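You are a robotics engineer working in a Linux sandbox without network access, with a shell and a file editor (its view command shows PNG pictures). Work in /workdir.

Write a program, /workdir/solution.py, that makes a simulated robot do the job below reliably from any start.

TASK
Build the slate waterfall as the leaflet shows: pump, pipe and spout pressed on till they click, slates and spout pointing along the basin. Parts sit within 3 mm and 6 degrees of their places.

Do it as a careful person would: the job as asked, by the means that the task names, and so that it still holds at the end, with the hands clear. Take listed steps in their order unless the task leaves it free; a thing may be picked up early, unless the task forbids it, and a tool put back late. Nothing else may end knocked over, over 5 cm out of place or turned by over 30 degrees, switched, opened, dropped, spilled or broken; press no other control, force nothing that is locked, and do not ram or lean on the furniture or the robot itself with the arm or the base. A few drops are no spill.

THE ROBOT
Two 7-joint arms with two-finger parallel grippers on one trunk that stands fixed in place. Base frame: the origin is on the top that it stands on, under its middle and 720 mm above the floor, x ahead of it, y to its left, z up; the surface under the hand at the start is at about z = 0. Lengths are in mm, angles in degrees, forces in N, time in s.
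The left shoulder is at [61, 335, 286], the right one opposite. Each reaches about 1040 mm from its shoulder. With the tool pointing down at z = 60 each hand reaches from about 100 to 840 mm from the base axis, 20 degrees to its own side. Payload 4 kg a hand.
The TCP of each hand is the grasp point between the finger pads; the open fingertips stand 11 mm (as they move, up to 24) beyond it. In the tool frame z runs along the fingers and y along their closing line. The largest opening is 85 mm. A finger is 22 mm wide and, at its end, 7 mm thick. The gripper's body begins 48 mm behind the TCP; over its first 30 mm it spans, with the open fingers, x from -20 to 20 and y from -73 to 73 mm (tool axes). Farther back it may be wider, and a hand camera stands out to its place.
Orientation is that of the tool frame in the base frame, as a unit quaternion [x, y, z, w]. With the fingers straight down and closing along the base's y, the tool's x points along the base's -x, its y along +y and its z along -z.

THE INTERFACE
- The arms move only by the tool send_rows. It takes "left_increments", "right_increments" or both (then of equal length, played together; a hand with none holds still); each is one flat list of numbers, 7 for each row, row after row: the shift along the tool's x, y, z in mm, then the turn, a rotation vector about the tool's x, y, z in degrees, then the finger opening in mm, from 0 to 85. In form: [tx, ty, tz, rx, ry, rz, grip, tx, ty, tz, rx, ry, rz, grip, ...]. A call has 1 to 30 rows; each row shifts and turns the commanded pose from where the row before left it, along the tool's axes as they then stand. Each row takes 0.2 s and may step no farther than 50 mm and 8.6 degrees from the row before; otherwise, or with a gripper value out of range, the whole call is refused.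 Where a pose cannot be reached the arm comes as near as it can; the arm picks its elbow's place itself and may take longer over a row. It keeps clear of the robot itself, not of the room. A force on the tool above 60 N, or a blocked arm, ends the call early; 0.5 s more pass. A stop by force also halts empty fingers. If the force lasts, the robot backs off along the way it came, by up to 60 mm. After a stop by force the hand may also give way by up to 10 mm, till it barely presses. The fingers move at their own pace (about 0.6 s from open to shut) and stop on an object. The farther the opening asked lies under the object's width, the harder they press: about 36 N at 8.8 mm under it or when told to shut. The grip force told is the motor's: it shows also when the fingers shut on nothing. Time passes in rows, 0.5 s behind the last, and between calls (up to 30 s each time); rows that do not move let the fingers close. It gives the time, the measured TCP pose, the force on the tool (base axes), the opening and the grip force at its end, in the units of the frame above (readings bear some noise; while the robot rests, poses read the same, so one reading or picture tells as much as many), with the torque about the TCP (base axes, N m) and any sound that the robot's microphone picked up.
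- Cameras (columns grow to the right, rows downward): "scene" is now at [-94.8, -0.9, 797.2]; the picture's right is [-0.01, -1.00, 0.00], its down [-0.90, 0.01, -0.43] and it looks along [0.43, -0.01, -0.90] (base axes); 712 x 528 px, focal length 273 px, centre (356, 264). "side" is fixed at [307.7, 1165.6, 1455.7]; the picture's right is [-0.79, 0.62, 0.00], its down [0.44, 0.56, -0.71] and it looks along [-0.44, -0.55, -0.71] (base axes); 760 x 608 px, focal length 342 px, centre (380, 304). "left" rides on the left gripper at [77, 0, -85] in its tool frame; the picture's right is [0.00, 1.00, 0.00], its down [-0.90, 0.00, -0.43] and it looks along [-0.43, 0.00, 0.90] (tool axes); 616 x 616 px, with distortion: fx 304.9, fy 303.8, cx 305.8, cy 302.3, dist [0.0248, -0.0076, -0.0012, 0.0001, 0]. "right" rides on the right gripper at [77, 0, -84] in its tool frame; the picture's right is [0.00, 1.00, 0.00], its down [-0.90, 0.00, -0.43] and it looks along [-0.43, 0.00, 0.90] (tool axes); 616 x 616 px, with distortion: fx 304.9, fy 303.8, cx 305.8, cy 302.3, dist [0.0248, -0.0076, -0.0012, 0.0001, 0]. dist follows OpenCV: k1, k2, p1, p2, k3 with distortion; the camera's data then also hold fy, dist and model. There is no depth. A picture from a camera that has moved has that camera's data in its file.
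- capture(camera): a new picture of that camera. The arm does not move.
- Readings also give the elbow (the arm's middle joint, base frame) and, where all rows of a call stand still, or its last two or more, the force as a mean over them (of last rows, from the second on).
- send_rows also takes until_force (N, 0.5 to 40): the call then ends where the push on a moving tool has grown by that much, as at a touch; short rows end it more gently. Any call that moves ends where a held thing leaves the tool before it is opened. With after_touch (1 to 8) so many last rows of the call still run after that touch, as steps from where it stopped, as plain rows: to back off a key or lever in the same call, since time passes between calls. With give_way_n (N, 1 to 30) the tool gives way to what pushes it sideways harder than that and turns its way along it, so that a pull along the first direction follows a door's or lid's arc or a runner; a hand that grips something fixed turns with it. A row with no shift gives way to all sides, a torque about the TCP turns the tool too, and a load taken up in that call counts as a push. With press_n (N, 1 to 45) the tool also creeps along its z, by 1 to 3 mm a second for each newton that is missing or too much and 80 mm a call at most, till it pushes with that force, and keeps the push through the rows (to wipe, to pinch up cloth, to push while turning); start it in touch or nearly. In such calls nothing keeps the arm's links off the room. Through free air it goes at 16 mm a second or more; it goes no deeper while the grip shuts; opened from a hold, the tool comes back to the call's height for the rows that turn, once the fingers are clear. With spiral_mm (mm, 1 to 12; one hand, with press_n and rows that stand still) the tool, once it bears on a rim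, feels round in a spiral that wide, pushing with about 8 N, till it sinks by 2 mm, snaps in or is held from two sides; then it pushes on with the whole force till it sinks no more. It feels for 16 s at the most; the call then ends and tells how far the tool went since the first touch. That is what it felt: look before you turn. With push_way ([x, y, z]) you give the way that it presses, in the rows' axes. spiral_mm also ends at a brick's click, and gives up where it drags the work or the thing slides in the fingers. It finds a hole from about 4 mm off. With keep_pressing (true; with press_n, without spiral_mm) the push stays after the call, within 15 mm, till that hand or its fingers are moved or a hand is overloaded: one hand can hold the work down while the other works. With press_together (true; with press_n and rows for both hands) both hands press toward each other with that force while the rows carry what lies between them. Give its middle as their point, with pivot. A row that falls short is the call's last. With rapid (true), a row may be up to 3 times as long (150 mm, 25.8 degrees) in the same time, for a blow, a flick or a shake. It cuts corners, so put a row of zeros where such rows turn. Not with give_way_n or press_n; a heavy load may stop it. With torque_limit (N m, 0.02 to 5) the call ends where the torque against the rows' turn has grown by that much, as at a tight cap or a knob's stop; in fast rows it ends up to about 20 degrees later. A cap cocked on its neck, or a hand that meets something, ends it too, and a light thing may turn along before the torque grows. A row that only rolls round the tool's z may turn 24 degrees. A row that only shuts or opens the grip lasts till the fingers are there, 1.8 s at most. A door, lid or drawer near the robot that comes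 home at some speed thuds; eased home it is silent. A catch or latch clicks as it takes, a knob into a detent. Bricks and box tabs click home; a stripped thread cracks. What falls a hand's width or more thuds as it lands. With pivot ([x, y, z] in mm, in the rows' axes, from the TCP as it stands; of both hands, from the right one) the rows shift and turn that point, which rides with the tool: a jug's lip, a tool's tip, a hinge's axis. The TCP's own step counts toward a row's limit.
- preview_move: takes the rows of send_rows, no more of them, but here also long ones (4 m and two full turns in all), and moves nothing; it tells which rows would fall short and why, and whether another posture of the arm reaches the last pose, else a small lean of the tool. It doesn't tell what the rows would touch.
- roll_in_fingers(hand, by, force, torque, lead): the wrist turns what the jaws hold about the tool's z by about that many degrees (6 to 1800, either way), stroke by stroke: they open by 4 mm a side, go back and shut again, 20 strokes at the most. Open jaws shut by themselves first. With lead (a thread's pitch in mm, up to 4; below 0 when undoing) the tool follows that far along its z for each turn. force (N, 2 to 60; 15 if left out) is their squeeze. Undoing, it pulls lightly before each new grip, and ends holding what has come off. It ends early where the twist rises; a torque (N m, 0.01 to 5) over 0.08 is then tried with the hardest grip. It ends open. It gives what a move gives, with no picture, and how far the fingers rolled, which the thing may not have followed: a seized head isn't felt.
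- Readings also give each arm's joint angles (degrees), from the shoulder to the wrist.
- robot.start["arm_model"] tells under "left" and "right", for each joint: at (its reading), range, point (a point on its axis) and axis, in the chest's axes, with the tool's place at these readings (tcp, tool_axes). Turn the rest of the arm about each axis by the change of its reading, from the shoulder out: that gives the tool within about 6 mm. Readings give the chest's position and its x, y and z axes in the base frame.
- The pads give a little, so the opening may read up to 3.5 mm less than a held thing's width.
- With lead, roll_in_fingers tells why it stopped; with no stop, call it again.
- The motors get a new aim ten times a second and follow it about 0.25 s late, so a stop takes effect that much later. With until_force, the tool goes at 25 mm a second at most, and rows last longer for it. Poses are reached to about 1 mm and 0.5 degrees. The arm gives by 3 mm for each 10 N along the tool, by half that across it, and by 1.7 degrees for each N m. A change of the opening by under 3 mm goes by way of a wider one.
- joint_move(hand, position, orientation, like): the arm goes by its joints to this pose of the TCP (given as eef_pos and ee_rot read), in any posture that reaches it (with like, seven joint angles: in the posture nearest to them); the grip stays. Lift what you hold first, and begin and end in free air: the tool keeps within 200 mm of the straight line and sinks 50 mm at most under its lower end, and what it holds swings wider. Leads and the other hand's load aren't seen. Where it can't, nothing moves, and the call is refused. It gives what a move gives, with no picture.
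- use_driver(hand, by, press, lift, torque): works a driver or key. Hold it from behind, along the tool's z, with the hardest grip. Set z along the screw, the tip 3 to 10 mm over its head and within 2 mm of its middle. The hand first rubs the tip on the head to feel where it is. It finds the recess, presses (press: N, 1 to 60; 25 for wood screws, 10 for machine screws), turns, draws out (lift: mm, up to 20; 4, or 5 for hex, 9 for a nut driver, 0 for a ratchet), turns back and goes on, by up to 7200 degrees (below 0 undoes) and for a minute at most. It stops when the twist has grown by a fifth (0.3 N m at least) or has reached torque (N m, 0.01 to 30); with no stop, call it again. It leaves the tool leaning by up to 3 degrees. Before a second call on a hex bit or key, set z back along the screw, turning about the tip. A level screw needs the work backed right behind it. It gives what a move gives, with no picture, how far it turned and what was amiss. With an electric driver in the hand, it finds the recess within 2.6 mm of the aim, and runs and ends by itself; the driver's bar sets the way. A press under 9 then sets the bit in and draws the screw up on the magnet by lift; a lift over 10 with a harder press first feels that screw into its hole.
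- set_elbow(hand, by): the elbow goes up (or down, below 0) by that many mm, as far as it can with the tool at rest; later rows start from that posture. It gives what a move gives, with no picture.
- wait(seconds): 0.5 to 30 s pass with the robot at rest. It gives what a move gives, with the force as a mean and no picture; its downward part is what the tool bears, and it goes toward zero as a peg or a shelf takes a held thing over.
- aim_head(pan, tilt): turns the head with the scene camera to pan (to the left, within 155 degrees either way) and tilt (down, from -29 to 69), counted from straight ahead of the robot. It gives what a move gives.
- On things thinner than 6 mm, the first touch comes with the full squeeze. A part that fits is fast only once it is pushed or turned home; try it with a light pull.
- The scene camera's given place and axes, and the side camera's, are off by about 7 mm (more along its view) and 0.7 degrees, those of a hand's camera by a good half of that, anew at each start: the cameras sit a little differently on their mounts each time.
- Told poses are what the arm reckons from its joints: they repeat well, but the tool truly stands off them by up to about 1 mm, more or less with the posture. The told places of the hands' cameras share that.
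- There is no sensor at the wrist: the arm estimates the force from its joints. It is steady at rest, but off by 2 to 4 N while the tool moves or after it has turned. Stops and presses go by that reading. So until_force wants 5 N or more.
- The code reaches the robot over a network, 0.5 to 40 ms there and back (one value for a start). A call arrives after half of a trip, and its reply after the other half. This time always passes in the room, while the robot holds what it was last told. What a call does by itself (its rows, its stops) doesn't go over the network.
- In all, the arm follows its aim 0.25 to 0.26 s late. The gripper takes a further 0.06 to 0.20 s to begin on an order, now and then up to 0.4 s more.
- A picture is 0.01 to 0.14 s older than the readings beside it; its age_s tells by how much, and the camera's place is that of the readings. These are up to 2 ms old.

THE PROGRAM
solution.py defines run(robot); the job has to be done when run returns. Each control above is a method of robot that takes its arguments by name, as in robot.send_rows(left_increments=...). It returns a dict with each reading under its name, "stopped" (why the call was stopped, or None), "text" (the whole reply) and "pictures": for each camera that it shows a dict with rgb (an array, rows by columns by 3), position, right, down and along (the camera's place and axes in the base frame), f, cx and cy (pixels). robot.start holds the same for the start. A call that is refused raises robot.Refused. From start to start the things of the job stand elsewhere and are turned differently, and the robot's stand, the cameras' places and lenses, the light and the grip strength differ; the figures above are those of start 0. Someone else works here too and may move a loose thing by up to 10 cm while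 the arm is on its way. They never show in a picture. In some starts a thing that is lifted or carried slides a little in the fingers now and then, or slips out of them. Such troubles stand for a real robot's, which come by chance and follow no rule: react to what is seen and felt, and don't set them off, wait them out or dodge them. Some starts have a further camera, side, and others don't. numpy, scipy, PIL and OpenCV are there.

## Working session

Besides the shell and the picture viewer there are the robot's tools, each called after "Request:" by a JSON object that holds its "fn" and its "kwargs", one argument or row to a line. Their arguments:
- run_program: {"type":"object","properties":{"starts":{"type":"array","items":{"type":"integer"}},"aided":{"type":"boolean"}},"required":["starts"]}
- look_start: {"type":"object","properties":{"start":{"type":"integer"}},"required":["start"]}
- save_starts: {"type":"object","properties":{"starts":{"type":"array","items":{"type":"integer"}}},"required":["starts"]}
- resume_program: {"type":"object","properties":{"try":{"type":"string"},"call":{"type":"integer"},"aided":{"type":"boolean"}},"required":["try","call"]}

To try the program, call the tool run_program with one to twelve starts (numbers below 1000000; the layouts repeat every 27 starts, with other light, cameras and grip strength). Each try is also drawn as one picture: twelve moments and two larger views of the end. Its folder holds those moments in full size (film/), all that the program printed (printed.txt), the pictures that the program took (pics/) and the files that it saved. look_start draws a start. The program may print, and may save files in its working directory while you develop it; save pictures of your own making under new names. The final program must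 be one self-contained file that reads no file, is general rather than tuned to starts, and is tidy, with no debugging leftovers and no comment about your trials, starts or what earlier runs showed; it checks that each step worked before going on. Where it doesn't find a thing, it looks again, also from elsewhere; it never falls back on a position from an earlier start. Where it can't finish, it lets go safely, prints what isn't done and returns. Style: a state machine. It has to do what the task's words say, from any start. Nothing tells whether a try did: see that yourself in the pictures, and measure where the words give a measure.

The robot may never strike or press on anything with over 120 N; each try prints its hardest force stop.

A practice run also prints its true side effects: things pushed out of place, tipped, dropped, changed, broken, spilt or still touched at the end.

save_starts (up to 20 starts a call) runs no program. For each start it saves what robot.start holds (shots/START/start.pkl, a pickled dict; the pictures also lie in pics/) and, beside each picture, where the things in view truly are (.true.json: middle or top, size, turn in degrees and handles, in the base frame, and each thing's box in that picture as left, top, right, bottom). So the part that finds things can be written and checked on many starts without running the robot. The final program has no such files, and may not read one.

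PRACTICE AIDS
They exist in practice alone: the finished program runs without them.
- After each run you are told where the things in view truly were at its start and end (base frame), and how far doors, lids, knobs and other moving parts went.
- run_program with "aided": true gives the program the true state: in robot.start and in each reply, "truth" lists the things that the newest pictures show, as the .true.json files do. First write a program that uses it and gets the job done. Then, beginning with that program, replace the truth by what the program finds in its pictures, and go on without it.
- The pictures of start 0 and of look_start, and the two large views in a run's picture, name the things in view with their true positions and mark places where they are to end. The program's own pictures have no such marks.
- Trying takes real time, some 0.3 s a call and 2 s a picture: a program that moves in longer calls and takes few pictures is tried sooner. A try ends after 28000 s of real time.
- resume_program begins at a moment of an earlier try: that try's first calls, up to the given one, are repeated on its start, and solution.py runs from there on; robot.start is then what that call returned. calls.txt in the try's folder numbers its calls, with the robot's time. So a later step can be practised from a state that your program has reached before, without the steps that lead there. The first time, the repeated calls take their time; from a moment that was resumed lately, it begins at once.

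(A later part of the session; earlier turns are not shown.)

```bash
cd /workdir; cat src/60_plan.py src/70_cell.py
```

```text
# ---------------------------------------------------------------- choosing a grip

@dataclass(order=True)
class Transfer:
    """One way to take a part from where it lies, such that it can be brought to a goal."""
    cost: float
    arm: Arm = field(compare=False)
    lies: np.ndarray = field(compare=False)     # the part's pose, of those that look the same
    tool: np.ndarray = field(compare=False)     # in the part's frame
    width: float = field(compare=False)
    opening: float = field(compare=False)
    joints: np.ndarray = field(compare=False)   # the posture to begin in


LIFT = 45.0                     # how far a part is raised straight up before it is carried
HOP = 14.0                      # how far it is raised to be dragged
PUSHING_GAP = 21.0              # how far behind a part the fingers come down to push it
RELEASE = 9.0                   # how much wider than a part the fingers open to let it go


def tightness(room):
    """The cost of a clearance: nothing when ample, infinite when there is none."""
    return np.where(room > 0.7, 3 * np.clip(1 - room / 6, 0, 1) ** 2 + np.clip(0.5 - room / 24, 0, 1), np.inf)


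def back_off(part, grip):
    """How far the tool has to draw back along its axis till the fingertips are clear of the part."""
    nearest = carry(inverse(grip.tool), part.box_corners)[:, 2].min()
    return float(np.clip(fingertip(grip.width) - nearest + 14, 40, 85))


def add_strain(space, tracks, costs):
    """For tracks (two axes of them) that cost that much: the postures to begin in, and the costs with the arm's strain."""
    joints, open_ = np.zeros((*costs.shape, 7)), np.isfinite(costs)
    if open_.any():
        joints[open_], strain = space.reach(tracks[open_], hand_balls(60))
        costs[open_] += strain + (joints[open_][:, 6] / 200) ** 2
    return joints, costs


def pick_options(space, part, choices):
    """For each grip: the best twin and opening to take the part with, the posture before it and the cost."""
    tools = part.pose @ np.array(part.twins) @ np.array([grip.tool for grip in choices])[:, None]
    away = np.array([[shift(z=-back_off(part, grip) * share) for share in (1, 0.5, 0.2, 0)] for grip in choices])
    tracks = np.concatenate([tools[:, :, None] @ away[:, None], shift(z=LIFT) @ tools[:, :, None]], axis=2)
    widths = np.array([[grip.width] * len(part.twins) for grip in choices])
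    costs, openings = np.full(widths.shape, np.inf), np.zeros(widths.shape)
    for width in np.unique(widths):
        open_ = (widths == width) & (tools[..., 2, 2] < -0.1)
        for spare, extra in ((6, 1.5), (10, 0.5), (18, 0)):
            opening, cost = min(width + spare, 85), np.full(widths.shape, np.inf)
            cost[open_] = tightness(space.track_room(tracks[open_], hand_balls(opening))) + extra
            openings[cost < costs], costs, open_ = opening, np.minimum(cost, costs), np.isfinite(cost)
    costs += 3 * (1 + tools[..., 2, 2]) ** 2 + [[grip.cost] for grip in choices]
    for tool in part.failed_grasps:
        costs += 3 * (np.abs(tools - tool)[..., :3, :3].max(axis=(2, 3)) < 0.25)
    joints, costs = add_strain(space, tracks, costs)
    best = np.arange(len(costs)), costs.argmin(axis=1)
    return best[1], openings[best], joints[best], costs[best]


def place_options(space, part, goals, height, choices, grace=0.0):
    """For each grip and goal: the posture to lower the part in from that height, and the cost."""
    tracks, costs = [], []
    for grip in choices:
        tools = np.array(goals) @ grip.tool
        tracks.append(np.stack([shift(z=height * share) @ tools for share in (1, 0.66, 0.33, 0)]
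                               + [tools @ shift(z=-back_off(part, grip))], axis=1))
        costs.append(tightness(space.track_room(tracks[-1], hand_balls(grip.width + RELEASE)) + grace))
    return add_strain(space, np.array(tracks), np.array(costs))


def transfers(spaces, part, goals, height, choices):
    """The ways, with any of the arms and grips, to bring the part to one of the goals; the best first."""
    found, count = [], 8
    while choices:
        batch, choices, count = choices[:count], choices[count:], 2 * count
        for space in spaces:
            picks = [pick for pick in zip(batch, *pick_options(space, part, batch)) if np.isfinite(pick[-1])]
            place_costs = place_options(space, part, goals, height, [pick[0] for pick in picks])[1].min(axis=1) if picks else ()
            found += [Transfer(cost + more + 0.6 * space.arm.resting, space.arm, part.pose @ part.twins[twin], grip.tool,
                               grip.width, opening, joints)
                      for (grip, twin, opening, joints, cost), more in zip(picks, place_costs) if np.isfinite(more)]
        found.sort()
        while found and (not choices or found[0].cost < choices[0].cost + 1):
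            yield found.pop(0)


# ---------------------------------------------------------------- the robot at the bench

LINE_OF_SIGHT = unit((-0.08, 0, 1))     # through the middle of what the fingers leave of the picture, in the tool frame
VIEWING_TURNS = np.array([side @ turn(Y_AXIS, lean) @ roll @ TOOL_DOWN for lean in (0, 22, 40, 55)
                          for side in spins(8 if lean else 1) for roll in spins(8)])
SURVEY_POINTS = [(x, -40, 0) for x in (-130, -380, 130, 390)]
SEARCH_POINTS = [(x, y, 0) for y in (-220, 60) for x in (-420, -210, 0, 210, 420)]


class Cell:
    """Both arms, the cameras, and what is known of the things around them."""

    def __init__(self, robot):
        self.robot, self.readings = robot, dict(robot.start)
        self.arms = [Arm(name, robot, self.readings) for name in HANDS]
        self.head = Mount()
        self.basin, self.kit = make_basin(), make_kit()
        self.board = None
        self.doubt = 0.0                # how far off the board's pose may be
        self.surveyed = False           # whether all that stands on the bench is known

    # -- what is where

    def other(self, arm):
        return self.arms[1 - self.arms.index(arm)]

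    def arms_for(self, point):
        """The arms whose cameras are calibrated: empty hands first, then the one nearer to the point."""
        return sorted((arm for arm in self.arms if arm.mount.calibrated),
                      key=lambda arm: (arm.load is not None, length(arm.chain.shoulder - point)))

    def things(self, *without):
        """The basin and the parts whose places are known, but for those in a hand."""
        without += tuple(arm.load for arm in self.arms)
        return [part for part in (self.basin, *self.kit) if part.pose is not None and part not in without]

    def obstacles(self, *without):
        return [box for part in self.things(*without) for box in part.obstacles()]

    def occluders(self, *without):
        return [(part.shape, part.pose) for part in self.things(*without)] + [(RACK_SHAPE, self.board)]

    def space(self, arm, *without):
        boxes = [TRUNK] + self.other(arm).body() + (UNKNOWN_ROOM if self.board is None else furniture(self.board, self.doubt))
        if self.board is not None and not self.surveyed:
            boxes.append((self.board, (-465, -230, 0), (465, 160, 145), self.doubt))
        return Space(arm, boxes + self.obstacles(*without))

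    def room_at(self, point, *without):
        """How far the point is from the known things."""
        return Boxes([TRUNK] + self.obstacles(*without)).clearance(point[None], 0)

    def floor_under(self, points):
        """The height of whatever a loose part at each of the points would be lying on."""
        boxes = [(self.board, *box) for box in SUPPORTS] + self.obstacles(*(part for part in self.kit if not part.fitted))
        return np.maximum(top_of(boxes, points), self.board[2, 3] + BOARD[0][2])

    def on_floor(self, part, pose):
        """The pose, raised or lowered till the part's lowest corner is on the floor."""
        return shift(z=self.floor_under(carry(pose, part.shape.middle)) - carry(pose, part.shape.corners)[:, 2].min()) @ pose

    def ground(self):
        """A grid of points over the bench."""
        xs, ys = np.meshgrid(np.arange(-480, 541, GROUND_STEP), np.arange(-380, 191, GROUND_STEP))
        points = carry(self.board, np.stack([xs, ys, 0 * xs], axis=-1))
        points[..., 2] = self.floor_under(points)
        return points

    def seats(self, part):
        return [self.basin.pose @ part.seat @ twin for twin in part.twins]

    def move_basin(self, pose):
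        """Notes a new pose of the basin, and of all that is fitted to it."""
        for part in (self.basin, *self.kit):
            if part.fitted:
                part.pose = pose @ part.seat

    # -- moving

    def follow_route(self, arm, joints, margin=14.0):
        """Takes the arm to a posture by a clear route; tells whether there was one."""
        arm.refusals = []
        while len(arm.refusals) < 12 and (route := self.space(arm).route(joints, arm.balls(), margin)):
            try:
                for posture in route:
                    if arm.swing_to(posture)["stopped"]:
                        raise Setback(f"the {arm.name} arm was stopped on its way")
                return True
            except self.robot.Refused:
                arm.refusals.append((arm.joints + posture) / 2)
        return False

    def park(self, arm):
        if not (arm.resting or self.follow_route(arm, arm.rest) or self.follow_route(arm, arm.rest, margin=3.0)):
            raise Setback(f"the {arm.name} arm has no clear way back")

    def travel(self, arm, joints):
        self.park(self.other(arm))
        return self.follow_route(arm, joints)

    def make_room(self, arm):
        """Lets the arm wait swung outward, as far as there is room for that."""
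        postures = np.array([arm.waiting_posture(angle, 290, 310) for angle in (115, 85, 55)] + [arm.rest])
        arm.rest = postures[np.argmax(np.minimum(self.space(arm).room(postures, arm.balls()), 15))]

    # -- looking

    def look(self, arm=None, touched=False):
        """A picture from a hand, or else from the head, with the robot and its loads left out."""
        view = View(self.robot.capture(camera="scene")["pictures"]["scene"], self.head) if arm is None else arm.picture()
        if arm is not None and arm.load is not None:
            arm.hold = fit_held(arm.load, arm.hold, view.told @ inverse(arm.camera), view, self.occluders(), touched)
            arm.load.pose = arm.pose @ arm.hold.pose
            view.cover([carry(arm.load.pose, corners) for corners, _ in arm.load.shape.solids])
        view.cover([piece for one in self.arms for piece in one.solids()])
        return view

    def look_at(self, arm, point, distance, earlier=(), slant=0.0, rolled=False):
        """A picture of the point from about that far and that slant, and from another side than the earlier ones."""
        farther = np.repeat([1.0, 1.35, 1.9], len(VIEWING_TURNS))
        tools = np.tile(VIEWING_TURNS, (3, 1, 1))
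        sights = tools[:, :3, :3] @ LINE_OF_SIGHT
        eyes = point - distance * farther[:, None] * sights
        tools[:, :3, 3] = eyes - tools[:, :3, :3] @ arm.camera[:3, 3]
        costs = ((np.degrees(np.arccos(-sights[:, 2])) - slant) / 22) ** 2 + 4 * (farther - 1)
        for view in earlier:
            costs += 4 * np.clip(1 - length(sights - unit(point - view.eye)) / 0.5, 0, 1)
            costs += 4 * rolled * np.clip(tools[:, :3, 1] @ view.pose[:3, 0], 0, 1)
        for part in self.things():
            into = inverse(part.pose)
            if length(part.middle - point) > 15:
                costs += 4 * part.shape.hides(carry(into, eyes), carry(into, point), 8)
        space, balls = self.space(arm), arm.balls()
        free = space.hand_room(tools, balls) > 22
        joints, strain = space.reach(tools[free, None], balls)
        costs = costs[free] + strain + np.abs(joints - arm.joints).max(axis=1) / 70
        for index in np.argsort(costs)[:5]:
            if np.isfinite(costs[index]) and self.travel(arm, joints[index]):
                return self.look(arm)
        return None

    def views_of(self, point, distance, count, slant=0.0, arms=None):
        """Pictures of the point, by the first of the arms that can take them."""
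        views = []
        for arm in arms or self.arms_for(point):
            while len(views) < count and (view := self.look_at(arm, point, distance, views, slant)):
                views.append(view)
        return views

    def peek(self, arm, point):
        """Pictures of the point past the load, from side steps of the hand as far apart as will do."""
        here, start, view = arm.aim, arm.joints, self.look(arm)
        steps = np.vstack([ring(radius, 0, sides=12) for radius in (15, 30, 45, 60, 80)])
        space, balls = self.space(arm), arm.balls()
        good = view.shows(view.project(point + ring(9, 0, sides=8) - steps[:, None]), 40).all(axis=1)
        for share in (0.33, 0.66, 1):
            joints, reached = arm.chain.solve([shift(*step * share) @ here for step in steps], [start] * len(steps))
            good &= reached & (space.room(joints, balls) > 5)
        for shape, pose in self.occluders():
            good &= ~shape.hides(carry(inverse(pose), view.eye + steps), carry(inverse(pose), point + 2 * Z_AXIS))
        steps = np.vstack([steps[good], np.zeros(3)])
        baselines = length(np.cross(steps[:, None] - steps, unit(point - view.eye)))
        efforts = np.r_[length(steps[:-1]), 150]
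        views = [view]
        for index in set(np.unravel_index(np.argmax(3 * np.minimum(baselines, 60) - efforts - efforts[:, None]), baselines.shape)):
            if steps[index].any():
                arm.slide(shift(*steps[index]) @ here, 15)
                views.append(self.look(arm))
        return views

    # -- finding

    def plausibility(self, part):
        """Rates poses of a loose part: it neither floats nor sinks into something, and mostly it stands upright."""
        solid = Boxes([(self.board, np.add(low, (0, 0, -100)), high) for low, high in SUPPORTS])
        anything = Boxes(furniture(self.board) + self.obstacles(part))

        def rate(pose):
            points = carry(pose, part.shape.points[part.shape.sharp])
            amiss = max(-solid.clearance(points, 0), anything.clearance(points, 0), 3) - 3
            upright = np.interp(tilt(pose), (0, 0.3, 90), (1, 0.95, 0.9))
            return np.exp(-(amiss / 10) ** 2) * upright * (self.room_at(carry(pose, part.shape.middle), part) > 2)
        return rate

    def sighting(self, part, views, near=(), away_from=()):
        """The likeliest place of the part in the pictures."""
        others, plausible, best = self.occluders(part), self.plausibility(part), Fit(0.0, None)
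        spots = [spot for spot in likely_spots(part.shape, views, self.ground())[:20]
                 if self.room_at(spot, part) > 0 and all(length(spot - point) > 50 for point in away_from)] if views else []
        for spot in [*near, *spots[:6]] if views else ():
            best = max(best, identify(part, views, spot, self.floor_under(spot), others, plausible))
            if best.score > SURE:
                break
        return best

    def note(self, part, pose, views):
        """Notes where the pictures show the part. If it is all but level and all but on the floor, it stands on it."""
        shape = part.shape
        if part.reversible and tilt(pose) > 90:
            pose = pose @ about(shape.middle, turn(X_AXIS, 180))
        level = levelled(pose, shape.middle)
        standing = self.on_floor(part, level)
        if tilt(pose) < 3 and gap(level, standing)[0] < 6:
            pose = fit_edges(shape, standing, views, (4, 3, 2), self.occluders(part), spread=STANDING).pose
        part.pose = pose

    def inspect(self, part, point):
        """Looks for the part from close by the point; tells whether it was found."""
        for _ in range(3):
            views = self.views_of(point, 135 + 1.3 * part.shape.radius, 2, slant=22)
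            fit = self.sighting(part, views, near=[point])
            if fit.score < MAYBE:
                break
            before, point = point, carry(fit.pose, part.shape.middle)
            if fit.score > LIKELY and length(point - before) < 45:
                self.note(part, fit.pose, views)
                return True
        return False

    def search(self, part, around):
        """Looks all over the bench, beginning around a point; tells whether the part was found."""
        def by_distance(points):
            return sorted(carry(self.board, points), key=lambda point: length(point - around))

        mistaken = []
        for point in [around] + by_distance(SURVEY_POINTS) + by_distance(SEARCH_POINTS):
            fit = self.sighting(part, self.views_of(point, 330, 1), away_from=mistaken)
            if fit.score > (MAYBE + LIKELY) / 2:
                mistaken.append(carry(fit.pose, part.shape.middle))
                if self.inspect(part, mistaken[-1]):
                    return True
        return False

    def track_basin(self, views, guess=None):
        """Brings the basin's pose up to date; tells whether the pictures show it about where it was, or at the guess."""
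        def fit_from(pose, reaches):
            return fit_edges(self.basin.shape, pose, views, reaches, self.occluders(self.basin), spread=(30, 30, 1, 0.01, 0.01, 30))

        guess = self.basin.pose if guess is None else guess
        fit = fit_from(guess, (9, 6, 4, 2, 2))
        if fit.score < SURE:
            fit = max(fit, *(fit_from(guess @ shift(*step), (20, 12, 6, 4, 2, 2)) for step in ring(9, 0, sides=6)))
        if fit.score > LIKELY:
            self.move_basin(fit.pose)
        return fit.score > LIKELY
```

```bash
cd /workdir; cat src/75_planner.py
```

```text
# ---------------------------------------------------------------- planning the next move

@dataclass(order=True)
class Plan:
    cost: float                                 # of the hardest move that it leads to, with some more for each detour
    part: Part = field(compare=False)
    transfer: Transfer = field(compare=False)
    places: list = field(compare=False)         # where the part is to go, unless to its seat
    state: State = field(compare=False, default=State.PICK)


EASY = 6.5                      # the cost under which no other plans are weighed
HOPELESS = 20.0                 # the cost of a move after which no way onward is known


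class Planner:
    """Finds the next move toward fitting a part: straight to its seat, or by one of several detours."""

    def __init__(self, cell):
        self.cell = cell

    def best_plan(self, part):
        plans = []
        for plan in itertools.chain(self.straight(part), self.regrips(part), self.clearings(part), self.drags(part),
                                    self.shoves(part)):
            plans.append(plan)
            if plan.cost < EASY:
                break
        return min(plans, default=None)

    def ways(self, part, goals=None, without=()):
        """The ways to bring the part to one of the goals, or else to its seat; the best first."""
        cell = self.cell
        spaces = [cell.space(arm, part, *without) for arm in cell.arms_for(part.middle)]
        if goals is None:
            return transfers(spaces, part, cell.seats(part), part.hover, [grip for grip in part.possible_grips if grip.fits])
        return transfers(spaces, part, goals, LIFT, part.possible_grips if goals else [])

    def open_way(self, ways):
        """The first of the ways to whose beginning there is a route."""
        return next((way for way in itertools.islice(ways, 5)
                     if self.cell.space(way.arm).route(way.joints, hand_balls(way.opening))), None)

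    def clutter(self, *without):
        """All that stands on the bench or around it."""
        cell = self.cell
        return Boxes(cell.obstacles(*without) + [(cell.board, *box) for box in SURROUNDINGS + SUPPORTS[2:]]
                     + [TRUNK] + [box for arm in cell.arms for box in arm.column(40)])

    def free_places(self, part, downward=(-Z_AXIS,)):
        """Poses of the part, with one of the given faces down, on the three roomiest spots of the board."""
        board, clutter, places = self.cell.board, self.clutter(part), []
        spots = np.array(grid(range(-320, 321, 20), range(-100, 81, 20), (0,), 0))[:, :3]
        spots = spots[spots[:, 1] > BOARD[0][1] + 0.8 * part.shape.radius]
        merit = clutter.clearance(carry(board, spots)[:, None], 0, part.shape.radius + 70) - length(spots * [0.06, 0.2, 0])
        rotations = np.reshape([spin @ swing(face, -Z_AXIS) for face in downward for spin in spins(12)], (-1, 4, 4))[:, :3, :3]
        heights = (rotations[:, 2] @ (part.shape.middle - part.shape.corners).T).max(axis=1)
        for _ in range(3):
            spot = spots[np.argmax(merit)]
            merit[length(spots - spot) < 110] = -np.inf
            poses = board @ placed(rotations, part.shape.middle, spot + Z_AXIS * heights[:, None])
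            places += list(poses[clutter.clearance(*placed_balls(poses, part.balls())) > 6])
        return places

    def straight(self, part):
        if way := self.open_way(self.ways(part)):
            yield Plan(way.cost, part, way, [])

    def regrips(self, part):
        """Plans to put the part down where it can be taken better: upright, or else on a side."""
        upright = self.free_places(part)
        for places, next_goals, detours in ((upright, None, 1), (self.free_places(part, part.sides), upright, 3)):
            if way := self.open_way(self.ways(part, places)):
                _, (costs,) = place_options(self.cell.space(way.arm, part), part, places, LIFT, [way])
                for index in np.argsort(costs)[:min(np.isfinite(costs).sum(), 10)]:
                    for onward in itertools.islice(self.ways(part.lying_at(places[index]), next_goals, [part]), 1):
                        cost = max(way.cost + costs[index] - costs.min(), onward.cost)
                        yield Plan(cost + detours, part, way, [places[index]])
                yield Plan(way.cost + detours + 15, part, way, places)
            if tilt(part.pose) < 45:
                break

    def clearings(self, part):
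        """Plans to take a neighbour out of the way."""
        for other in self.cell.things(part):
            if not other.fitted and length(other.middle - part.middle) < 100 + other.shape.radius:
                onward = next(self.ways(part, self.free_places(part), [other]), None)
                places = [pose for pose in self.free_places(other) if length(pose[:3, 3] - part.middle) > 150]
                if way := self.open_way(self.ways(other, places)):
                    yield Plan(max(way.cost, onward.cost if onward else HOPELESS) + 2, other, way, places)

    def drags(self, part):
        """Plans to pinch the part from above, whichever way its faces point, and draw it to where it has more room."""
        pinches = []
        for angle in range(0, 360, 20):
            across = turn(Z_AXIS, angle)[:3, 1]
            spread = (carry(part.pose, part.box_corners) - part.middle) @ across
            if np.ptp(spread) < 75:
                point = part.middle + across * (spread.min() + spread.max()) / 2
                pinches += grips(point, 4 * np.ceil(np.ptp(spread) / 4), (6, 0), (angle,), most_lean=40)
        return self.shifts(State.DRAG, part, pinches, self.roomier_steps(part))

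    def shoves(self, part):
        """Plans to push the part with shut fingers to where it has more room."""
        floor = self.cell.floor_under(part.middle)
        for step in [step for step in self.roomier_steps(part) if self.cell.floor_under(part.middle + step) == floor][:12]:
            behind = ((part.middle - carry(part.pose, part.shape.corners)) @ unit(step)).max() + PUSHING_GAP
            x, y, _ = part.middle - behind * unit(step)
            pushes = grips((x, y, floor + 8), 0, (0,), heading(step) + np.arange(0, 360, 45), cost=1, most_lean=30)
            yield from self.shifts(State.SHOVE, part, pushes, [step])

    def shifts(self, state, part, holds, steps):
        """Plans to move the part in a straight line by one of the steps, with one of the grips (given in the base frame)."""
        holds = [replace(grip, tool=inverse(part.pose) @ grip.tool) for grip in holds]
        goals = [self.cell.on_floor(part, shift(*step) @ part.pose) for step in steps]
        if way := self.open_way(self.ways(replace(part, grips=holds, twins=(np.eye(4),)), goals, [part])):
            space, tool = self.cell.space(way.arm, part), shift(z=HOP * (state is State.DRAG)) @ part.pose @ way.tool
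            sweeps = np.array([[shift(*share * step) @ tool for share in np.linspace(0, 1, 12)] for step in steps])
            costs = place_options(space, part, goals, LIFT, [way])[1][0] + tightness(space.track_room(sweeps, hand_balls(way.width)))
            for index in np.flatnonzero(np.isfinite(costs))[:6]:
                onward = next(self.ways(part.lying_at(goals[index]), self.free_places(part), [part]), None)
                yield Plan(max(way.cost, onward.cost if onward else HOPELESS) + 3, part, way, [goals[index]], state)

    def roomier_steps(self, part):
        """Level steps along which nothing is in the part's way and that end on even ground; the most promising first."""
        cell, clutter, balls = self.cell, self.clutter(part), part.balls()
        steps = carry(turn(Z_AXIS, heading(part.pose[:3, 0])), np.vstack([ring(far, 0, sides=16) for far in range(30, 181, 30)]))
        ends = part.middle + steps
        merit = clutter.clearance(ends[:, None], 0, 75) - length(steps) / 12 - length(ends - cell.board[:3, 3]) / 10
        floors = cell.floor_under(ends[:, None] + ring(0.6 * part.shape.radius, 0, sides=8))
        good = (np.ptp(floors, axis=1) < 1) & (floors[:, 0] < cell.board[2, 3] + 1)
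        needed = min(clutter.clearance(*placed_balls([part.pose], balls))[0], 0) - 2
        for share in np.linspace(0.1, 1, 10):
            good &= clutter.clearance(*placed_balls([shift(*share * step) @ part.pose for step in steps], balls)) > needed
        return steps[good][np.argsort(-merit[good])]
```

```bash
cd /workdir; cat src/80_machine.py
```

```text
# ---------------------------------------------------------------- the job

HEAD_AIMS = ((0, 62), (-40, 55), (40, 55), (0, 45), (-80, 55), (80, 55))
NUDGES = ((0, 0), (1.1, 0), (-1.1, 0), (0, 1.1), (0, -1.1), (2.2, 0), (-2.2, 0))
TOUCH = 12.0                    # the push (N) at which a careful move ends
PRESSES = (25.0, 38.0)          # the pushes (N) tried on a part that has to click
MOST_SETBACKS = 10


class Builder:
    """The state machine. Each state is a method that returns the next state, or raises a Setback."""

    def __init__(self, robot):
        self.cell = Cell(robot)
        self.planner = Planner(self.cell)
        self.part = self.cell.basin     # the thing being worked on
        self.arm = self.cell.arms[0]
        self.basin_spot = None
        self.transfer = None
        self.aside = []                 # better places for the part, if it can't go straight to its seat
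        self.goal = None

    def run(self, state=State.CLEAR_VIEW):
        while state is not State.DONE:
            try:
                state = getattr(self, state.name.lower())()
            except (Setback, self.cell.robot.Refused) as setback:
                print(f"{state.name}: {setback}")
                state = State.RECOVER

    # -- getting to know the bench

    def clear_view(self):
        """Draws the hands in, as far as that is safe in an unknown room."""
        for arm in self.cell.arms:
            arm.draw_in(310)
        for arm in self.cell.arms:
            tucked = arm.waiting_posture(0, 220, 220)
            if not self.cell.follow_route(arm, tucked):
                arm.draw_in(230)
                arm.raise_elbow()
                self.cell.follow_route(arm, tucked)
            arm.rest = arm.joints
        return State.FIND_BENCH

    def find_bench(self):
        cell = self.cell
        for aim in (None, *HEAD_AIMS):
            if aim:
                cell.robot.aim_head(pan=aim[0], tilt=aim[1])
            view = cell.look()
            board, score = find_board(view)
            if score > 0.35:
                # Of the board's two headings, the right one leaves the robot standing on the furniture, not in it.
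                cell.board = min((board @ half for half in spins(2)),
                                 key=lambda pose: abs(Boxes(furniture(pose)).clearance(np.array([[0, 0, 100.0]]), 100, 200)))
                cell.doubt = 25.0
                cell.head.white = board_colour([view], cell.board)
                self.basin_spot = find_basin_spot(cell.basin, [view], cell.board)
                if self.basin_spot is not None:
                    return State.SURVEY
        raise Setback("the board with the basin is not in sight")

    def survey(self):
        """Calibrates the hand cameras on the basin, and looks where the parts are."""
        cell, views = self.cell, []
        points = carry(cell.board, SURVEY_POINTS)
        arms = [arm for arm in cell.arms if length(arm.chain.shoulder - self.basin_spot) < 850]
        if not arms:
            raise Setback("the basin is out of reach")
        levels = []
        for arm in arms:
            if len(arms) > 1:
                cell.make_room(cell.other(arm))
            views += self.calibrate_camera(arm)
            levels.append(cell.basin.pose[2, 3])
            cell.board[2, 3] = np.mean(levels)
            for point in points:
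                if arm is min(arms, key=lambda one: length(one.chain.shoulder - point)):
                    views += cell.views_of(point, 370, 1, arms=[arm])
        cell.board = max(fit_edges(BOARD_SHAPE, cell.board @ shift(x), views, (30, 20, 12, 6, 3, 2), cell.occluders(), spread=STANDING)
                         for x in (0, -40, 40)).pose
        cell.doubt = 0.0
        doubtful = []
        for part in cell.kit:
            fit = cell.sighting(part, views)
            if fit.score > SURE:
                cell.note(part, fit.pose, views)
            else:
                doubtful.append(part)
        for part in doubtful:
            fit = cell.sighting(part, views)
            if not (fit.score > MAYBE and cell.inspect(part, carry(fit.pose, part.shape.middle))):
                cell.search(part, cell.board[:3, 3])
        cell.surveyed = True
        return State.CHOOSE

    def calibrate_camera(self, arm):
        cell, views = self.cell, []
        distance = (330, 280, 380)[cell.basin.setbacks % 3]
        while len(views) < 9 and (view := cell.look_at(arm, self.basin_spot, distance, views[-4:], 28, rolled=True)):
            views.append(view)
            if len(views) > 4:
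                arm.mount.white = board_colour(views, cell.board)
                pose = calibrate(arm.mount, cell.basin, views[-6:], cell.board)
                if pose is not None:
                    cell.move_basin(pose)
                    return views
        raise Setback(f"the {arm.name} hand's pictures of the basin disagree")

    # -- taking a part

    def choose(self):
        cell = self.cell
        if sum(arm.clicks for arm in cell.arms) < sum(part.clicks for part in cell.kit if part.fitted):
            return State.PRESS_AGAIN
        waiting = [part for part in cell.kit if not part.fitted]
        if not waiting:
            return State.REVIEW
        self.part = waiting[0]
        return State.LOCATE

    def locate(self):
        cell, part = self.cell, self.part
        point = cell.board[:3, 3].copy() if part.pose is None else part.middle
        if not cell.inspect(part, point):
            part.pose, cell.surveyed = None, False
            found = cell.search(part, point)
            cell.surveyed = True
            if not found:
                part.setbacks += MOST_SETBACKS // 3
                raise Setback(f"the {part.name} is nowhere to be seen")
        return State.PLAN

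    def plan(self):
        plan = self.planner.best_plan(self.part)
        if plan is None:
            raise Setback(f"the {self.part.name} can't be taken where it lies")
        self.part, self.transfer, self.aside = plan.part, plan.transfer, plan.places
        return plan.state

    def approach(self):
        """Brings the open fingers to the part, whose place is checked on the way; gives the pose they came from."""
        cell, part, transfer = self.cell, self.part, self.transfer
        arm = self.arm = transfer.arm
        arm.set_fingers(transfer.opening)
        if not cell.travel(arm, transfer.joints):
            raise Setback(f"there is no clear way to the {part.name}")
        fit = fit_edges(part.shape, transfer.lies, [cell.look(arm)], others=cell.occluders(part), spread=(2, 2, 0.7, 0.5, 0.5, 3))
        if fit.score < LIKELY:
            raise Setback(f"the {part.name} is no longer where it was")
        part.pose = fit.pose
        grasp = part.pose @ transfer.tool
        before = grasp @ shift(z=-back_off(part, transfer))
        arm.slide(before)
        if arm.slide(grasp, 5, until_force=TOUCH)["stopped"]:
            arm.slide(grasp, 3, until_force=TOUCH)
        if gap(arm.pose, grasp)[0] > 4:
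            self.back_out(before)
        return before

    def back_out(self, before):
        self.arm.set_fingers(self.transfer.opening)
        self.arm.slide(before, 10)
        self.part.failed_grasps.append(before)
        raise Setback(f"the fingers did not get to the {self.part.name}")

    def shove(self):
        before = self.approach()
        arm, back = self.arm, inverse(self.arm.aim) @ before
        arm.slide(self.aside[0] @ self.transfer.tool, 5, until_force=TOUCH)
        arm.slide(between(arm.aim, before, 3 / gap(arm.aim, before)[0]) @ back, 10)
        self.part.pose = self.aside[0]
        return self.count_detour()

    def drag(self):
        before = self.approach()
        arm, back = self.arm, inverse(self.arm.aim) @ before
        rise = (self.aside[0] - self.part.pose)[2, 3]
        arm.set_fingers(0)
        arm.slide(shift(z=HOP) @ arm.aim, 5)
        arm.slide(shift(z=HOP - rise) @ self.aside[0] @ self.transfer.tool, 5, until_force=TOUCH)
        arm.slide(shift(z=rise - HOP - 2) @ arm.aim, 3, until_force=TOUCH)
        arm.set_fingers(self.transfer.opening)
        arm.slide(arm.aim @ back, 10)
        self.part.pose = self.aside[0]
        return self.count_detour()

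    def pick(self):
        before = self.approach()
        cell, part, arm = self.cell, self.part, self.arm
        arm.set_fingers(0)
        if abs(arm.width - self.transfer.width + 1) > 4:
            self.back_out(before)
        hold = inverse(self.transfer.tool)
        hold[[0, 2], 3] += (inverse(arm.pose) @ part.pose @ self.transfer.tool)[[0, 2], 3]
        arm.load, arm.hold, arm.held_width = part, Fit(1, hold), arm.width
        seat = cell.basin.pose @ part.seat
        at_seat = length((part.pose - seat)[:2, 3]) < 30
        lay = part.pose
        arm.slide(shift(z=max(LIFT, at_seat * (seat[2, 3] + part.hover - lay[2, 3]))) @ arm.pose, 10)
        cell.look(arm)
        if arm.hold.score < MAYBE or gap(arm.hold.pose, hold)[0] > 10:
            arm.slide(arm.holding_at(shift(z=-2) @ lay), 4, until_force=TOUCH)
            self.let_go()
            raise Setback(f"the {part.name} did not sit well in the fingers")
        return State.SET_DOWN if self.aside else State.CARRY

    # -- fitting it

    def bring_over(self, goals, height):
        """Takes the load to that height over the handiest of the goals; tells whether that could be done."""
        cell, arm = self.cell, self.arm
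        if not goals:
            return False
        grip = Grip(inverse(arm.hold.pose), arm.width, 0.0, True)
        (joints,), (costs,) = place_options(cell.space(arm), arm.load, goals, height, [grip], grace=2)
        for index in np.argsort(costs + np.abs(joints - arm.joints).max(axis=1) / 400)[:3]:
            self.goal = goals[index]
            if np.isfinite(costs[index]) and cell.travel(arm, joints[index]):
                return True
        return False

    def carry(self):
        if self.arm.hold.score > MAYBE and self.bring_over(self.cell.seats(self.part), self.part.hover):
            return State.AIM
        return State.SET_DOWN

    def aim(self):
        """Measures where the part has to go, with the same camera and turn of the hand as the part itself."""
        cell, part = self.cell, self.part
        seat = inverse(cell.basin.pose) @ self.goal
        views = cell.peek(self.arm, carry(cell.basin.pose, part.mouth))
        if not cell.track_basin(views):
            return State.FIND_BASIN
        self.goal = cell.basin.pose @ seat
        if part.guide is not None:
            mouth = carry(cell.basin.pose, part.mouth)
            fit = fit_edges(part.guide.shape, part.guide.pose, views, (5, 3, 2, 2), cell.occluders(part.guide), shift(*mouth),
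                            (1.5, 1.5, 1, 0.5, 0.5, 0.3))
            if fit.score < MAYBE:
                raise Setback(f"the {part.guide.name} does not show in its place")
            self.goal = shift(*carry(fit.pose @ inverse(part.guide.pose), mouth) - mouth) @ self.goal
        return State.LOWER

    def check_hold(self, touched=False):
        self.cell.look(self.arm, touched)
        if self.arm.hold.score < MAYBE:
            self.withdraw("does not show in the fingers")

    def withdraw(self, reason):
        """Raises the load clear of its guide, and gives this attempt up."""
        self.arm.slide(shift(z=max(0, self.goal[2, 3] + self.part.hover - self.part.pose[2, 3])) @ self.arm.pose, 8)
        raise Setback(f"the {self.part.name} {reason}")

    def height_left(self):
        """How far the highest corner of the load is over where it has to end, by a new picture."""
        self.check_hold(touched=True)
        corners = self.part.shape.corners
        return (carry(self.part.pose, corners) - carry(self.goal, corners))[:, 2].max()

    def lower(self):
        """Lowers the part to its seat; where it is caught, it is raised a little and tried a hair to the side."""
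        part, arm = self.part, self.arm
        across = turn(Z_AXIS, heading(arm.pose[:3, 1]) - 90)
        arm.slide(arm.holding_at(shift(z=part.hover) @ self.goal), 15)
        if part.hover > part.entry + 25:
            arm.slide(arm.holding_at(shift(z=part.entry + 12) @ self.goal), 5, until_force=TOUCH)
        self.check_hold()
        clear = part.entry + 4
        for nudge in NUDGES:
            goal = shift(*carry(across, (*nudge, 0))) @ self.goal
            arm.slide(arm.holding_at(shift(z=clear) @ goal), 6)
            for height in [part.entry - 6] * bool(part.threads and clear > part.entry) + [-2.5]:
                arm.slide(arm.holding_at(shift(z=height) @ goal), 5 if part.threads else 3, until_force=TOUCH)
                left = 0.0 if self.clicked() else self.height_left()
                if left > max(height, 0) + 3:
                    break
            else:
                return State.PRESS if part.clicks else State.RELEASE
            clear = left + 4
            arm.slide(shift(z=5) @ arm.pose, 5)
        return self.withdraw("does not go down to its seat")

    def clicked(self):
        """Whether one more joint was heard to close than the fitted parts account for."""
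        cell = self.cell
        return self.part.clicks and sum(arm.clicks for arm in cell.arms) > sum(part.clicks for part in cell.kit if part.fitted)

    def press(self):
        for force in PRESSES:
            if not self.clicked():
                self.arm.push_down(force)
        return State.RELEASE if self.clicked() else self.withdraw("does not click")

    def let_go(self):
        arm, part = self.arm, self.arm.load
        grip = Grip(inverse(arm.hold.pose), arm.width, 0.0, True)
        arm.load = None
        arm.set_fingers(grip.width + RELEASE)
        arm.slide(arm.pose @ shift(z=-back_off(part, grip)), 12)

    def release(self):
        self.let_go()
        return State.VERIFY

    def seen_in_place(self, part, views):
        """Whether the pictures show the part on its seat; if they show it near there, its pose is noted."""
        cell = self.cell
        seat = cell.basin.pose @ part.seat
        fit = Fit(0.0, None)
        for angle in (0, 8, -8, 18, -18):
            if fit.score < SURE:
                fit = max(fit, fit_edges(part.shape, seat @ turn(Z_AXIS, angle), views, (8, 5, 3, 2), cell.occluders(part),
                                         seat, (3, 3, 3, 2, 2, 10)))
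        if fit.score > MAYBE:
            part.pose = fit.pose
        distance, angle = part.misplacement(fit.pose, seat) if fit.score > MAYBE else (np.inf, np.inf)
        return distance < 2.8 and angle < 4.5

    def verify(self):
        cell, part = self.cell, self.part
        point = carry(cell.basin.pose @ part.seat, part.shape.middle)
        views = cell.views_of(point, 165 + part.shape.radius, 2, slant=20, arms=[self.arm])
        if not cell.track_basin(views):
            return State.FIND_BASIN
        part.fitted = self.seen_in_place(part, views)
        if not part.fitted:
            print(f"the {part.name} is not on its seat")
        return State.CHOOSE if part.fitted else self.count_detour()

    # -- when it does not go straight

    def put_on_board(self):
        """Stands the load on a free spot of the board."""
        cell, arm, part = self.cell, self.arm, self.arm.load
        choices = self.aside, self.planner.free_places(part), self.planner.free_places(part, part.sides)
        if not any(self.bring_over(places, LIFT) for places in choices):
            raise Setback(f"there is no place to put the {part.name} down")
        cell.look(arm)
        arm.slide(arm.holding_at(shift(z=15) @ self.goal), 10)
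        arm.slide(arm.holding_at(shift(z=-2.5) @ self.goal), 3, until_force=TOUCH)
        self.let_go()

    def set_down(self):
        self.put_on_board()
        return self.count_detour()

    def count_detour(self):
        self.part.setbacks += 1
        return State.CHOOSE if self.part.setbacks < MOST_SETBACKS else State.WIND_UP

    def find_basin(self):
        """Looks from higher up where the basin has got to."""
        cell, arm = self.cell, self.arm
        arm.slide(shift(z=max(0, cell.board[2, 3] + PIPE_TOP + 45 - arm.pose[2, 3])) @ arm.aim, 10, until_force=TOUCH)
        cell.surveyed = False
        views = cell.views_of(cell.basin.middle, 340, 2) or [cell.look(arm)]
        cell.surveyed = True
        cell.track_basin(views, find_rim(views, cell.basin.pose))
        raise Setback("the basin was not where it had been")

    def press_again(self):
        """Presses on the top of the column of parts that click, with shut fingers."""
        cell, arm = self.cell, self.arm
        self.part = [part for part in cell.kit if part.fitted and part.clicks][-1]
        top = carry(self.part.pose, (0, 0, self.part.shape.corners[:, 2].max()))
        tools = np.array([shift(*top) @ spin @ TOOL_DOWN @ shift(z=-fingertip(0)) for spin in spins(8)])
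        arm.set_fingers(0)
        joints, strain = cell.space(arm).reach(np.stack([shift(z=30) @ tools, tools], axis=1), arm.balls())
        best, clicks = np.argmin(strain + np.abs(joints - arm.joints).max(axis=1) / 100), arm.clicks
        if np.isfinite(strain[best]) and cell.travel(arm, joints[best]):
            arm.slide(tools[best], 4, until_force=TOUCH)
            arm.push_down(PRESSES[-1])
            arm.slide(shift(z=30) @ tools[best], 10)
        if arm.clicks <= clicks:
            self.part.setbacks += MOST_SETBACKS // 3
            raise Setback(f"the {self.part.name} does not click again")
        return State.CHOOSE

    def recover(self):
        cell, part = self.cell, self.part
        part.setbacks += 1
        if part.setbacks >= MOST_SETBACKS:
            return State.WIND_UP
        if part is cell.basin:
            return State.CLEAR_VIEW
        if self.arm.load is not None:
            cell.look(self.arm, touched=True)
            return State.SET_DOWN if self.aside or part.setbacks % 2 == 0 else State.CARRY
        if part.fitted or part.pose is None:
            return State.CHOOSE
        part.pose = cell.on_floor(part, part.pose)
        return State.VERIFY if length((part.pose - cell.basin.pose @ part.seat)[:2, 3]) < 10 else State.CHOOSE

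    # -- the end

    def review(self):
        """A last look at all that can still be seen. What is amiss and has nothing on top of it is taken up again."""
        cell = self.cell
        views = cell.views_of(carry(cell.basin.pose, (-15, 0, 110)), 280, 3, slant=25, arms=[self.arm])
        if not cell.track_basin(views):
            return State.FIND_BASIN
        amiss = [part for part in cell.kit if part.seat[2, 3] + part.entry > LEDGE + 1 and not self.seen_in_place(part, views)]
        for part in amiss:
            if part.clicks or not part.threads:
                self.part, part.fitted = part, False
                part.setbacks += MOST_SETBACKS // 3
                return State.VERIFY if part.setbacks < MOST_SETBACKS else State.WIND_UP
        for part in amiss:
            part.fitted = False
        return State.WIND_UP

    def unload(self):
        """Puts the load on the board or, failing that, on whatever is under it."""
        try:
            self.put_on_board()
        finally:
            if self.arm.load is not None:
                self.arm.slide(self.arm.holding_at(self.cell.on_floor(self.arm.load, self.arm.load.pose)), 4, until_force=TOUCH)
                self.let_go()

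    def wind_up(self):
        """Lets go of what is held, clears the hands and tells what is not done."""
        cell = self.cell
        steps = [self.unload] * (self.arm.load is not None)
        steps += [lambda arm=arm: cell.park(arm) for arm in cell.arms]
        for step in steps:
            try:
                step()
            except (Setback, cell.robot.Refused) as setback:
                print(setback)
        missing = [part.name for part in cell.kit if not part.fitted]
        print(f"Not done: {', '.join(missing)}." if missing else "The waterfall is built.")
        return State.DONE


def run(robot):
    Builder(robot).run()
```

```bash
cd /workdir; cat dev/ed.py dev/build.py dev/tail.py dev/replay.py dev/tr.sh; ls dev; ls runs | tail -30; df -h /workdir | tail -1
```

```text
import glob
def sub(prefix,old,new,count=1):
    p=glob.glob(f'/workdir/src/{prefix}*.py')[0]; s=open(p).read()
    assert old in s,(prefix,old[:70])
    assert count!=1 or s.count(old)==1,('many',prefix,old[:70])
    open(p,'w').write(s.replace(old,new))
def cut(prefix,start,end,new):
    """replace from `start` up to (not including) `end` (None: to the end of the file)"""
    p=glob.glob(f'/workdir/src/{prefix}*.py')[0]; s=open(p).read()
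    assert s.count(start)==1,(prefix,start,s.count(start)); i=s.index(start); j=len(s) if end is None else s.index(end,i+1)
    open(p,'w').write(s[:i]+new+s[j:])
# usage: build.py [resume RUN CALL [STATE]] [stop EXPR]
import sys,glob,pickle
src=''.join(open(f).read() for f in sorted(glob.glob('/workdir/src/*.py')))+open('/workdir/dev/tail.py').read()
a=sys.argv[1:]
def records(run):
    f=open(glob.glob(f'/workdir/runs/*{run}*/log.pkl')[0],'rb')
    while True:
        try: yield pickle.load(f)
        except EOFError: return
if 'resume' in a:
    i=a.index('resume'); R=list(records(a[i+1])); st=[r for r in R if r[0]=='state' and r[1]==int(a[i+2]) and (len(a)<i+4 or not a[i+3].isupper() or r[2]==a[i+3])][0]
    src+=f'_RESUME={pickle.dumps((R[0][1],st[2],st[3]))!r}\n'; print('resume',st[1:3])
if 'stop' in a: src+=f"_STOP=lambda B,st,p: {a[a.index('stop')+1]}\n"
open('/workdir/solution.py','w').write(src); compile(src,'s','exec')

# ---- debugging harness (development builds only)
import time as _time, pickle as _pickle, traceback as _tb, builtins as _bi
def _freeze(B):
    c=B.cell; parts=[c.basin]+c.kit
    def enc(v):
        if isinstance(v,Part): return ('@part',parts.index(v))
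        if isinstance(v,Arm): return ('@arm',c.arms.index(v))
        if isinstance(v,(Fit,Mount,Transfer,Grip)): return ('@obj',type(v).__name__,{k:enc(x) for k,x in vars(v).items()})
        if isinstance(v,State): return ('@state',v.name)
        if isinstance(v,list): return [enc(x) for x in v]
        return v
    def d(o,skip): return {k:enc(v) for k,v in vars(o).items() if k not in skip and not callable(v)}
    return _pickle.dumps(dict(B=d(B,('cell','planner')),cell=d(c,('robot','readings','arms','basin','kit')),arms=[d(a,('robot','readings','chain')) for a in c.arms],
        parts=[d(p,('shape','boxes','seat','entry','grips','twins','sides','clicks','reversible','rolls','guide','name','possible_grips')) for p in parts],
        readings={k:v for k,v in c.readings.items() if k not in('pictures','truth')}))
def _thaw(B,blob):
    s=_pickle.loads(blob); c=B.cell; parts=[c.basin]+c.kit
    def dec(v):
        if isinstance(v,tuple) and v and isinstance(v[0],str) and v[0][0]=='@':
            if v[0]=='@part': return parts[v[1]]
            if v[0]=='@arm': return c.arms[v[1]]
            if v[0]=='@state': return State[v[1]]
            o=object.__new__(globals()[v[1]]); vars(o).update({k:dec(x) for k,x in v[2].items()}); return o
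        if isinstance(v,list): return [dec(x) for x in v]
        return v
    for o,d in [(B,s['B']),(c,s['cell']),*zip(c.arms,s['arms']),*zip(parts,s['parts'])]: vars(o).update({k:dec(v) for k,v in d.items()})
    c.readings.update(s['readings'])
def _P(T): return 'None' if T is None else f"{np.round(T[:3,3],1).tolist()} yaw {heading(T[:3,0]):.1f} tilt {tilt(T):.1f}"
def _six(T): return str(np.round(np.r_[T[:3,3],turn_vector(T)],1).tolist())
class _Proxy:
    def __init__(s,robot):
        s._r=robot; s.start=robot.start; s.Refused=robot.Refused; s.n=0; s.pics=0; s.log=open('log.pkl','wb'); s.trace=open('trace.txt','w'); s.t=0
        s.put(('start',s.strip(robot.start)))
    def strip(s,r): return dict(r,pictures={c:{k:v for k,v in p.items() if k!='rgb'} for c,p in (r.get('pictures') or {}).items()})
    def put(s,x): _pickle.dump(x,s.log); s.log.flush()
    def say(s,*a): _bi.print(*a,file=s.trace,flush=True)
    def __getattr__(s,name):
        def call(**k):
            s.n+=1
            try: r=getattr(s._r,name)(**k)
            except s.Refused as e:
                s.put(('call',s.n,name,k,str(e))); s.say(f'    #{s.n} {name} REFUSED {e}'); raise
            s.put(('call',s.n,name,k,s.strip(r))); s.t=r.get('time',s.t)
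            h=k.get('hand') or ('left' if 'left_increments' in k else 'right')
            if name=='capture': s.pics+=1; s.say(f"    #{s.n} pic {s.pics} {k['camera']}")
            elif name!='aim_head':
                heard=[l for l in r['text'].splitlines() if l.startswith('heard')]
                s.say(f"    #{s.n} {name[:5]} {h[0]} {({x:y for x,y in k.items() if x in('until_force','press_n','spiral_mm','give_way_n')}) or ''} -> {r[h+'_eef_pos']} F{r[h+'_force']} w{r[h+'_width']} {r['stopped'] or ''} {heard or ''}")
            return r
        return call
def _instrument(say):
    def after(owner,name,text):
        old=getattr(owner,name) if owner else globals()[name]
        def new(*a,**k):
            r=old(*a,**k); say('      '+text(r,*a,**k)); return r
        setattr(owner,name,new) if owner else globals().__setitem__(name,new)
    after(None,'fit_held',lambda r,shape,hold,*a,**k:f'held {r.score:.2f} moved {_six(r.pose@inverse(hold.pose))}')
    after(Cell,'sighting',lambda r,c,part,*a,**k:f'sighting {part.name} {r.score:.2f} {_P(r.pose)}')
    after(Cell,'track_basin',lambda r,c,*a,**k:f'basin {r} {_P(c.basin.pose)}')
    after(Builder,'seen_in_place',lambda r,b,part,*a,**k:f'in place {part.name} {r} {_six(inverse(b.cell.basin.pose@part.seat)@part.nearest_twin(part.pose,b.cell.basin.pose@part.seat))}')
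    after(Builder,'height_left',lambda r,*a,**k:f'left {r:.1f}')
    after(Builder,'aim',lambda r,b:f'goal-seat {_six(inverse(b.cell.basin.pose@b.part.seat)@b.part.nearest_twin(b.goal,b.cell.basin.pose@b.part.seat))}')
    after(Builder,'plan',lambda r,b:f'plan {b.part.name} {b.transfer.arm.name} aside {len(b.aside)} cost {b.transfer.cost:.1f} w {b.transfer.width} open {b.transfer.opening} tool {_P(b.transfer.tool)}' if b.transfer else 'no plan')
def run(robot):
    p=_Proxy(robot); t0=_time.time()
    globals()['print']=lambda *a,**k:(_bi.print(f'#{p.n}',*a,**k),p.say('!!',*a))
    _instrument(p.say)
    first=None
    if _RESUME:
        start,first,blob=_pickle.loads(_RESUME)
        for pic in start['pictures'].values(): pic['rgb']=np.zeros((616,616,3),np.uint8)
        p.start=start
    B=Builder(p)
    if _RESUME: _thaw(B,blob); B.cell.readings.update({k:v for k,v in robot.start.items() if k!='arm_model'})
    class Stop(Exception): pass
    for st in State:
        if st is not State.DONE:
            def wrapped(old=getattr(B,st.name.lower()),st=st):
                p.put(('state',p.n,st.name,_freeze(B))); p.say(f'{st.name} {B.part.name} #{p.n} t={p.t:.0f} cpu={_time.process_time():.0f} real={_time.time()-t0:.0f}')
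                if _STOP(B,st,p): raise Stop()
                return old()
            setattr(B,st.name.lower(),wrapped)
    try: B.run(State[first]) if first else B.run()
    except Stop: print('stopped by harness')
    except Exception: print(_tb.format_exc()[-700:])
    print(f't={p.t:.0f} pics={p.pics} cpu={_time.process_time():.0f} real={_time.time()-t0:.0f}')
_RESUME=None
_STOP=lambda B,st,p: sum(q.setbacks for q in [B.cell.basin]+B.cell.kit)>=22
from common import *
S=load_src(); exec(compile(open('/workdir/dev/tail.py').read(),'tail','exec'),S.__dict__); from sol import *
from sol import _thaw,_P,_six
np.set_printoptions(suppress=True,precision=2,linewidth=170)
class Run:
    class Refused(Exception): pass
    def __init__(s,name):
        s.dir=sorted(glob.glob(f'/workdir/runs/*{name}*'))[-1]; f=open(s.dir+'/log.pkl','rb'); s.R=[]
        while True:
            try: s.R.append(pickle.load(f))
            except Exception: break
        s.calls={r[1]:r for r in s.R if r[0]=='call'}; s.states=[r for r in s.R if r[0]=='state']
        fs=sorted((f for f in glob.glob(s.dir+'/pics/*.png') if not os.path.basename(f).startswith('000')),key=lambda f:int(os.path.basename(f).split('_')[0]))
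        s.files=dict(zip([n for n,r in s.calls.items() if r[2]=='capture'],fs))
        s.start=s.R[0][1]
        for c,p in s.start['pictures'].items(): p['rgb']=cv2.imread(f'{s.dir}/pics/000_{c}.png')[...,::-1].copy()
        s.n=0
    def reply(s,n):
        r=dict(s.calls[n][4])
        if n in s.files: r['pictures']={c:dict(p,rgb=cv2.imread(s.files[n])[...,::-1].copy()) for c,p in r['pictures'].items()}
        return r
    def at(s,n,state=None):
        """Builder as it was on entering the last state that began at or before call n."""
        st=[r for r in s.states if r[1]<=n and state in(None,r[2])][-1]; B=Builder(s); _thaw(B,st[3]); s.n=st[1]; s.B=B; s.state=st[2]; return B
    def view(s,n):
        c=s.B.cell; m=max(k for k,r in s.calls.items() if k<=n and r[2]!='capture' and isinstance(r[4],dict)); c.readings.update(s.calls[m][4]); s.n=n-1
        cam=s.calls[n][3]['camera']; return c.look() if cam=='scene' else c.arms[HANDS.index(cam)].picture()
    def pics(s,a,b): return [n for n in s.files if a<=n<=b]
    def __getattr__(s,name):
        def call(**k):
            s.n+=1; assert s.calls[s.n][2]==name,(s.n,name,s.calls[s.n][2]); return s.reply(s.n)
        return call
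P,six=_P,_six
# usage: tr.sh RUNGLOB FROM TO [all]  - condensed trace between call numbers
f=$(ls /workdir/runs/*$1*/trace.txt | tail -1)
awk -v a=$2 -v b=$3 '{ if (match($0,/#[0-9]+/)) n=substr($0,RSTART+1,RLENGTH-1)+0; if (n>=a && n<=b) print }' $f | sed -e 's/; the commanded pose.*//' -e 's/the force on the tool changed by as much as was asked/FORCE/' -e "s/{'until_force': \([0-9]*\).0}/UF\1/" -e 's/ cpu=.*//' -e 's/send_/s/' -e 's/, /,/g' -e 's/^    //' -e 's/ ([a-z]* hand)//' | if [ -z "$4" ]; then grep -vE "^#[0-9]+ (pic|joint|s [lr]  ->)[^']*[0-9t] *$" | grep -vE "held 0.[6-9]. moved .(-?0.[0-5].){6}$"; else cat; fi
b1.py
ba.py
build.py
c1.py
c10.py
c2.py
c3.py
c4.py
c5.py
c6.py
c7.py
c8.py
c9.py
col.py
common.py
d1.py
d2.py
d3.py
e1.py
ed.py
exp3.py
exp4.py
explore2.py
fake.py
g1.py
g2.py
g3.py
g4.py
g5.py
held.py
hreg.py
layouts.py
mc.py
mont.py
mount1.pkl
moved.py
o0.py
o1.py
o2.py
o3.py
p1.py
par.sh
pl.py
pl2.py
q1.py
q2.py
q3.py
q4.py
q5.py
q6.py
q7.py
q8.py
q9.py
r3.sh
replay.py
s1.py
s2.py
s3.py
s4.py
slides.sh
sreg.py
t1.py
t2.py
t3.py
t4.py
t5.py
t6.py
tail.py
tp.py
tr.sh
truthpose.py
xlib.py
012_start65
012_start69
012_start72
012_start76
012_start78
014_start64
015_start55
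015_start56
015_start58
015_start59
015_start60
015_start61
015_start64
015_start65
015_start67
015_start69
015_start70
015_start78
016_start100
016_start101
016_start102
016_start103
016_start104
016_start106
016_start107
016_start55
016_start81
016_start93
016_start95
016_start98
/dev/vda        252G  5.2G   77G   7% /
```

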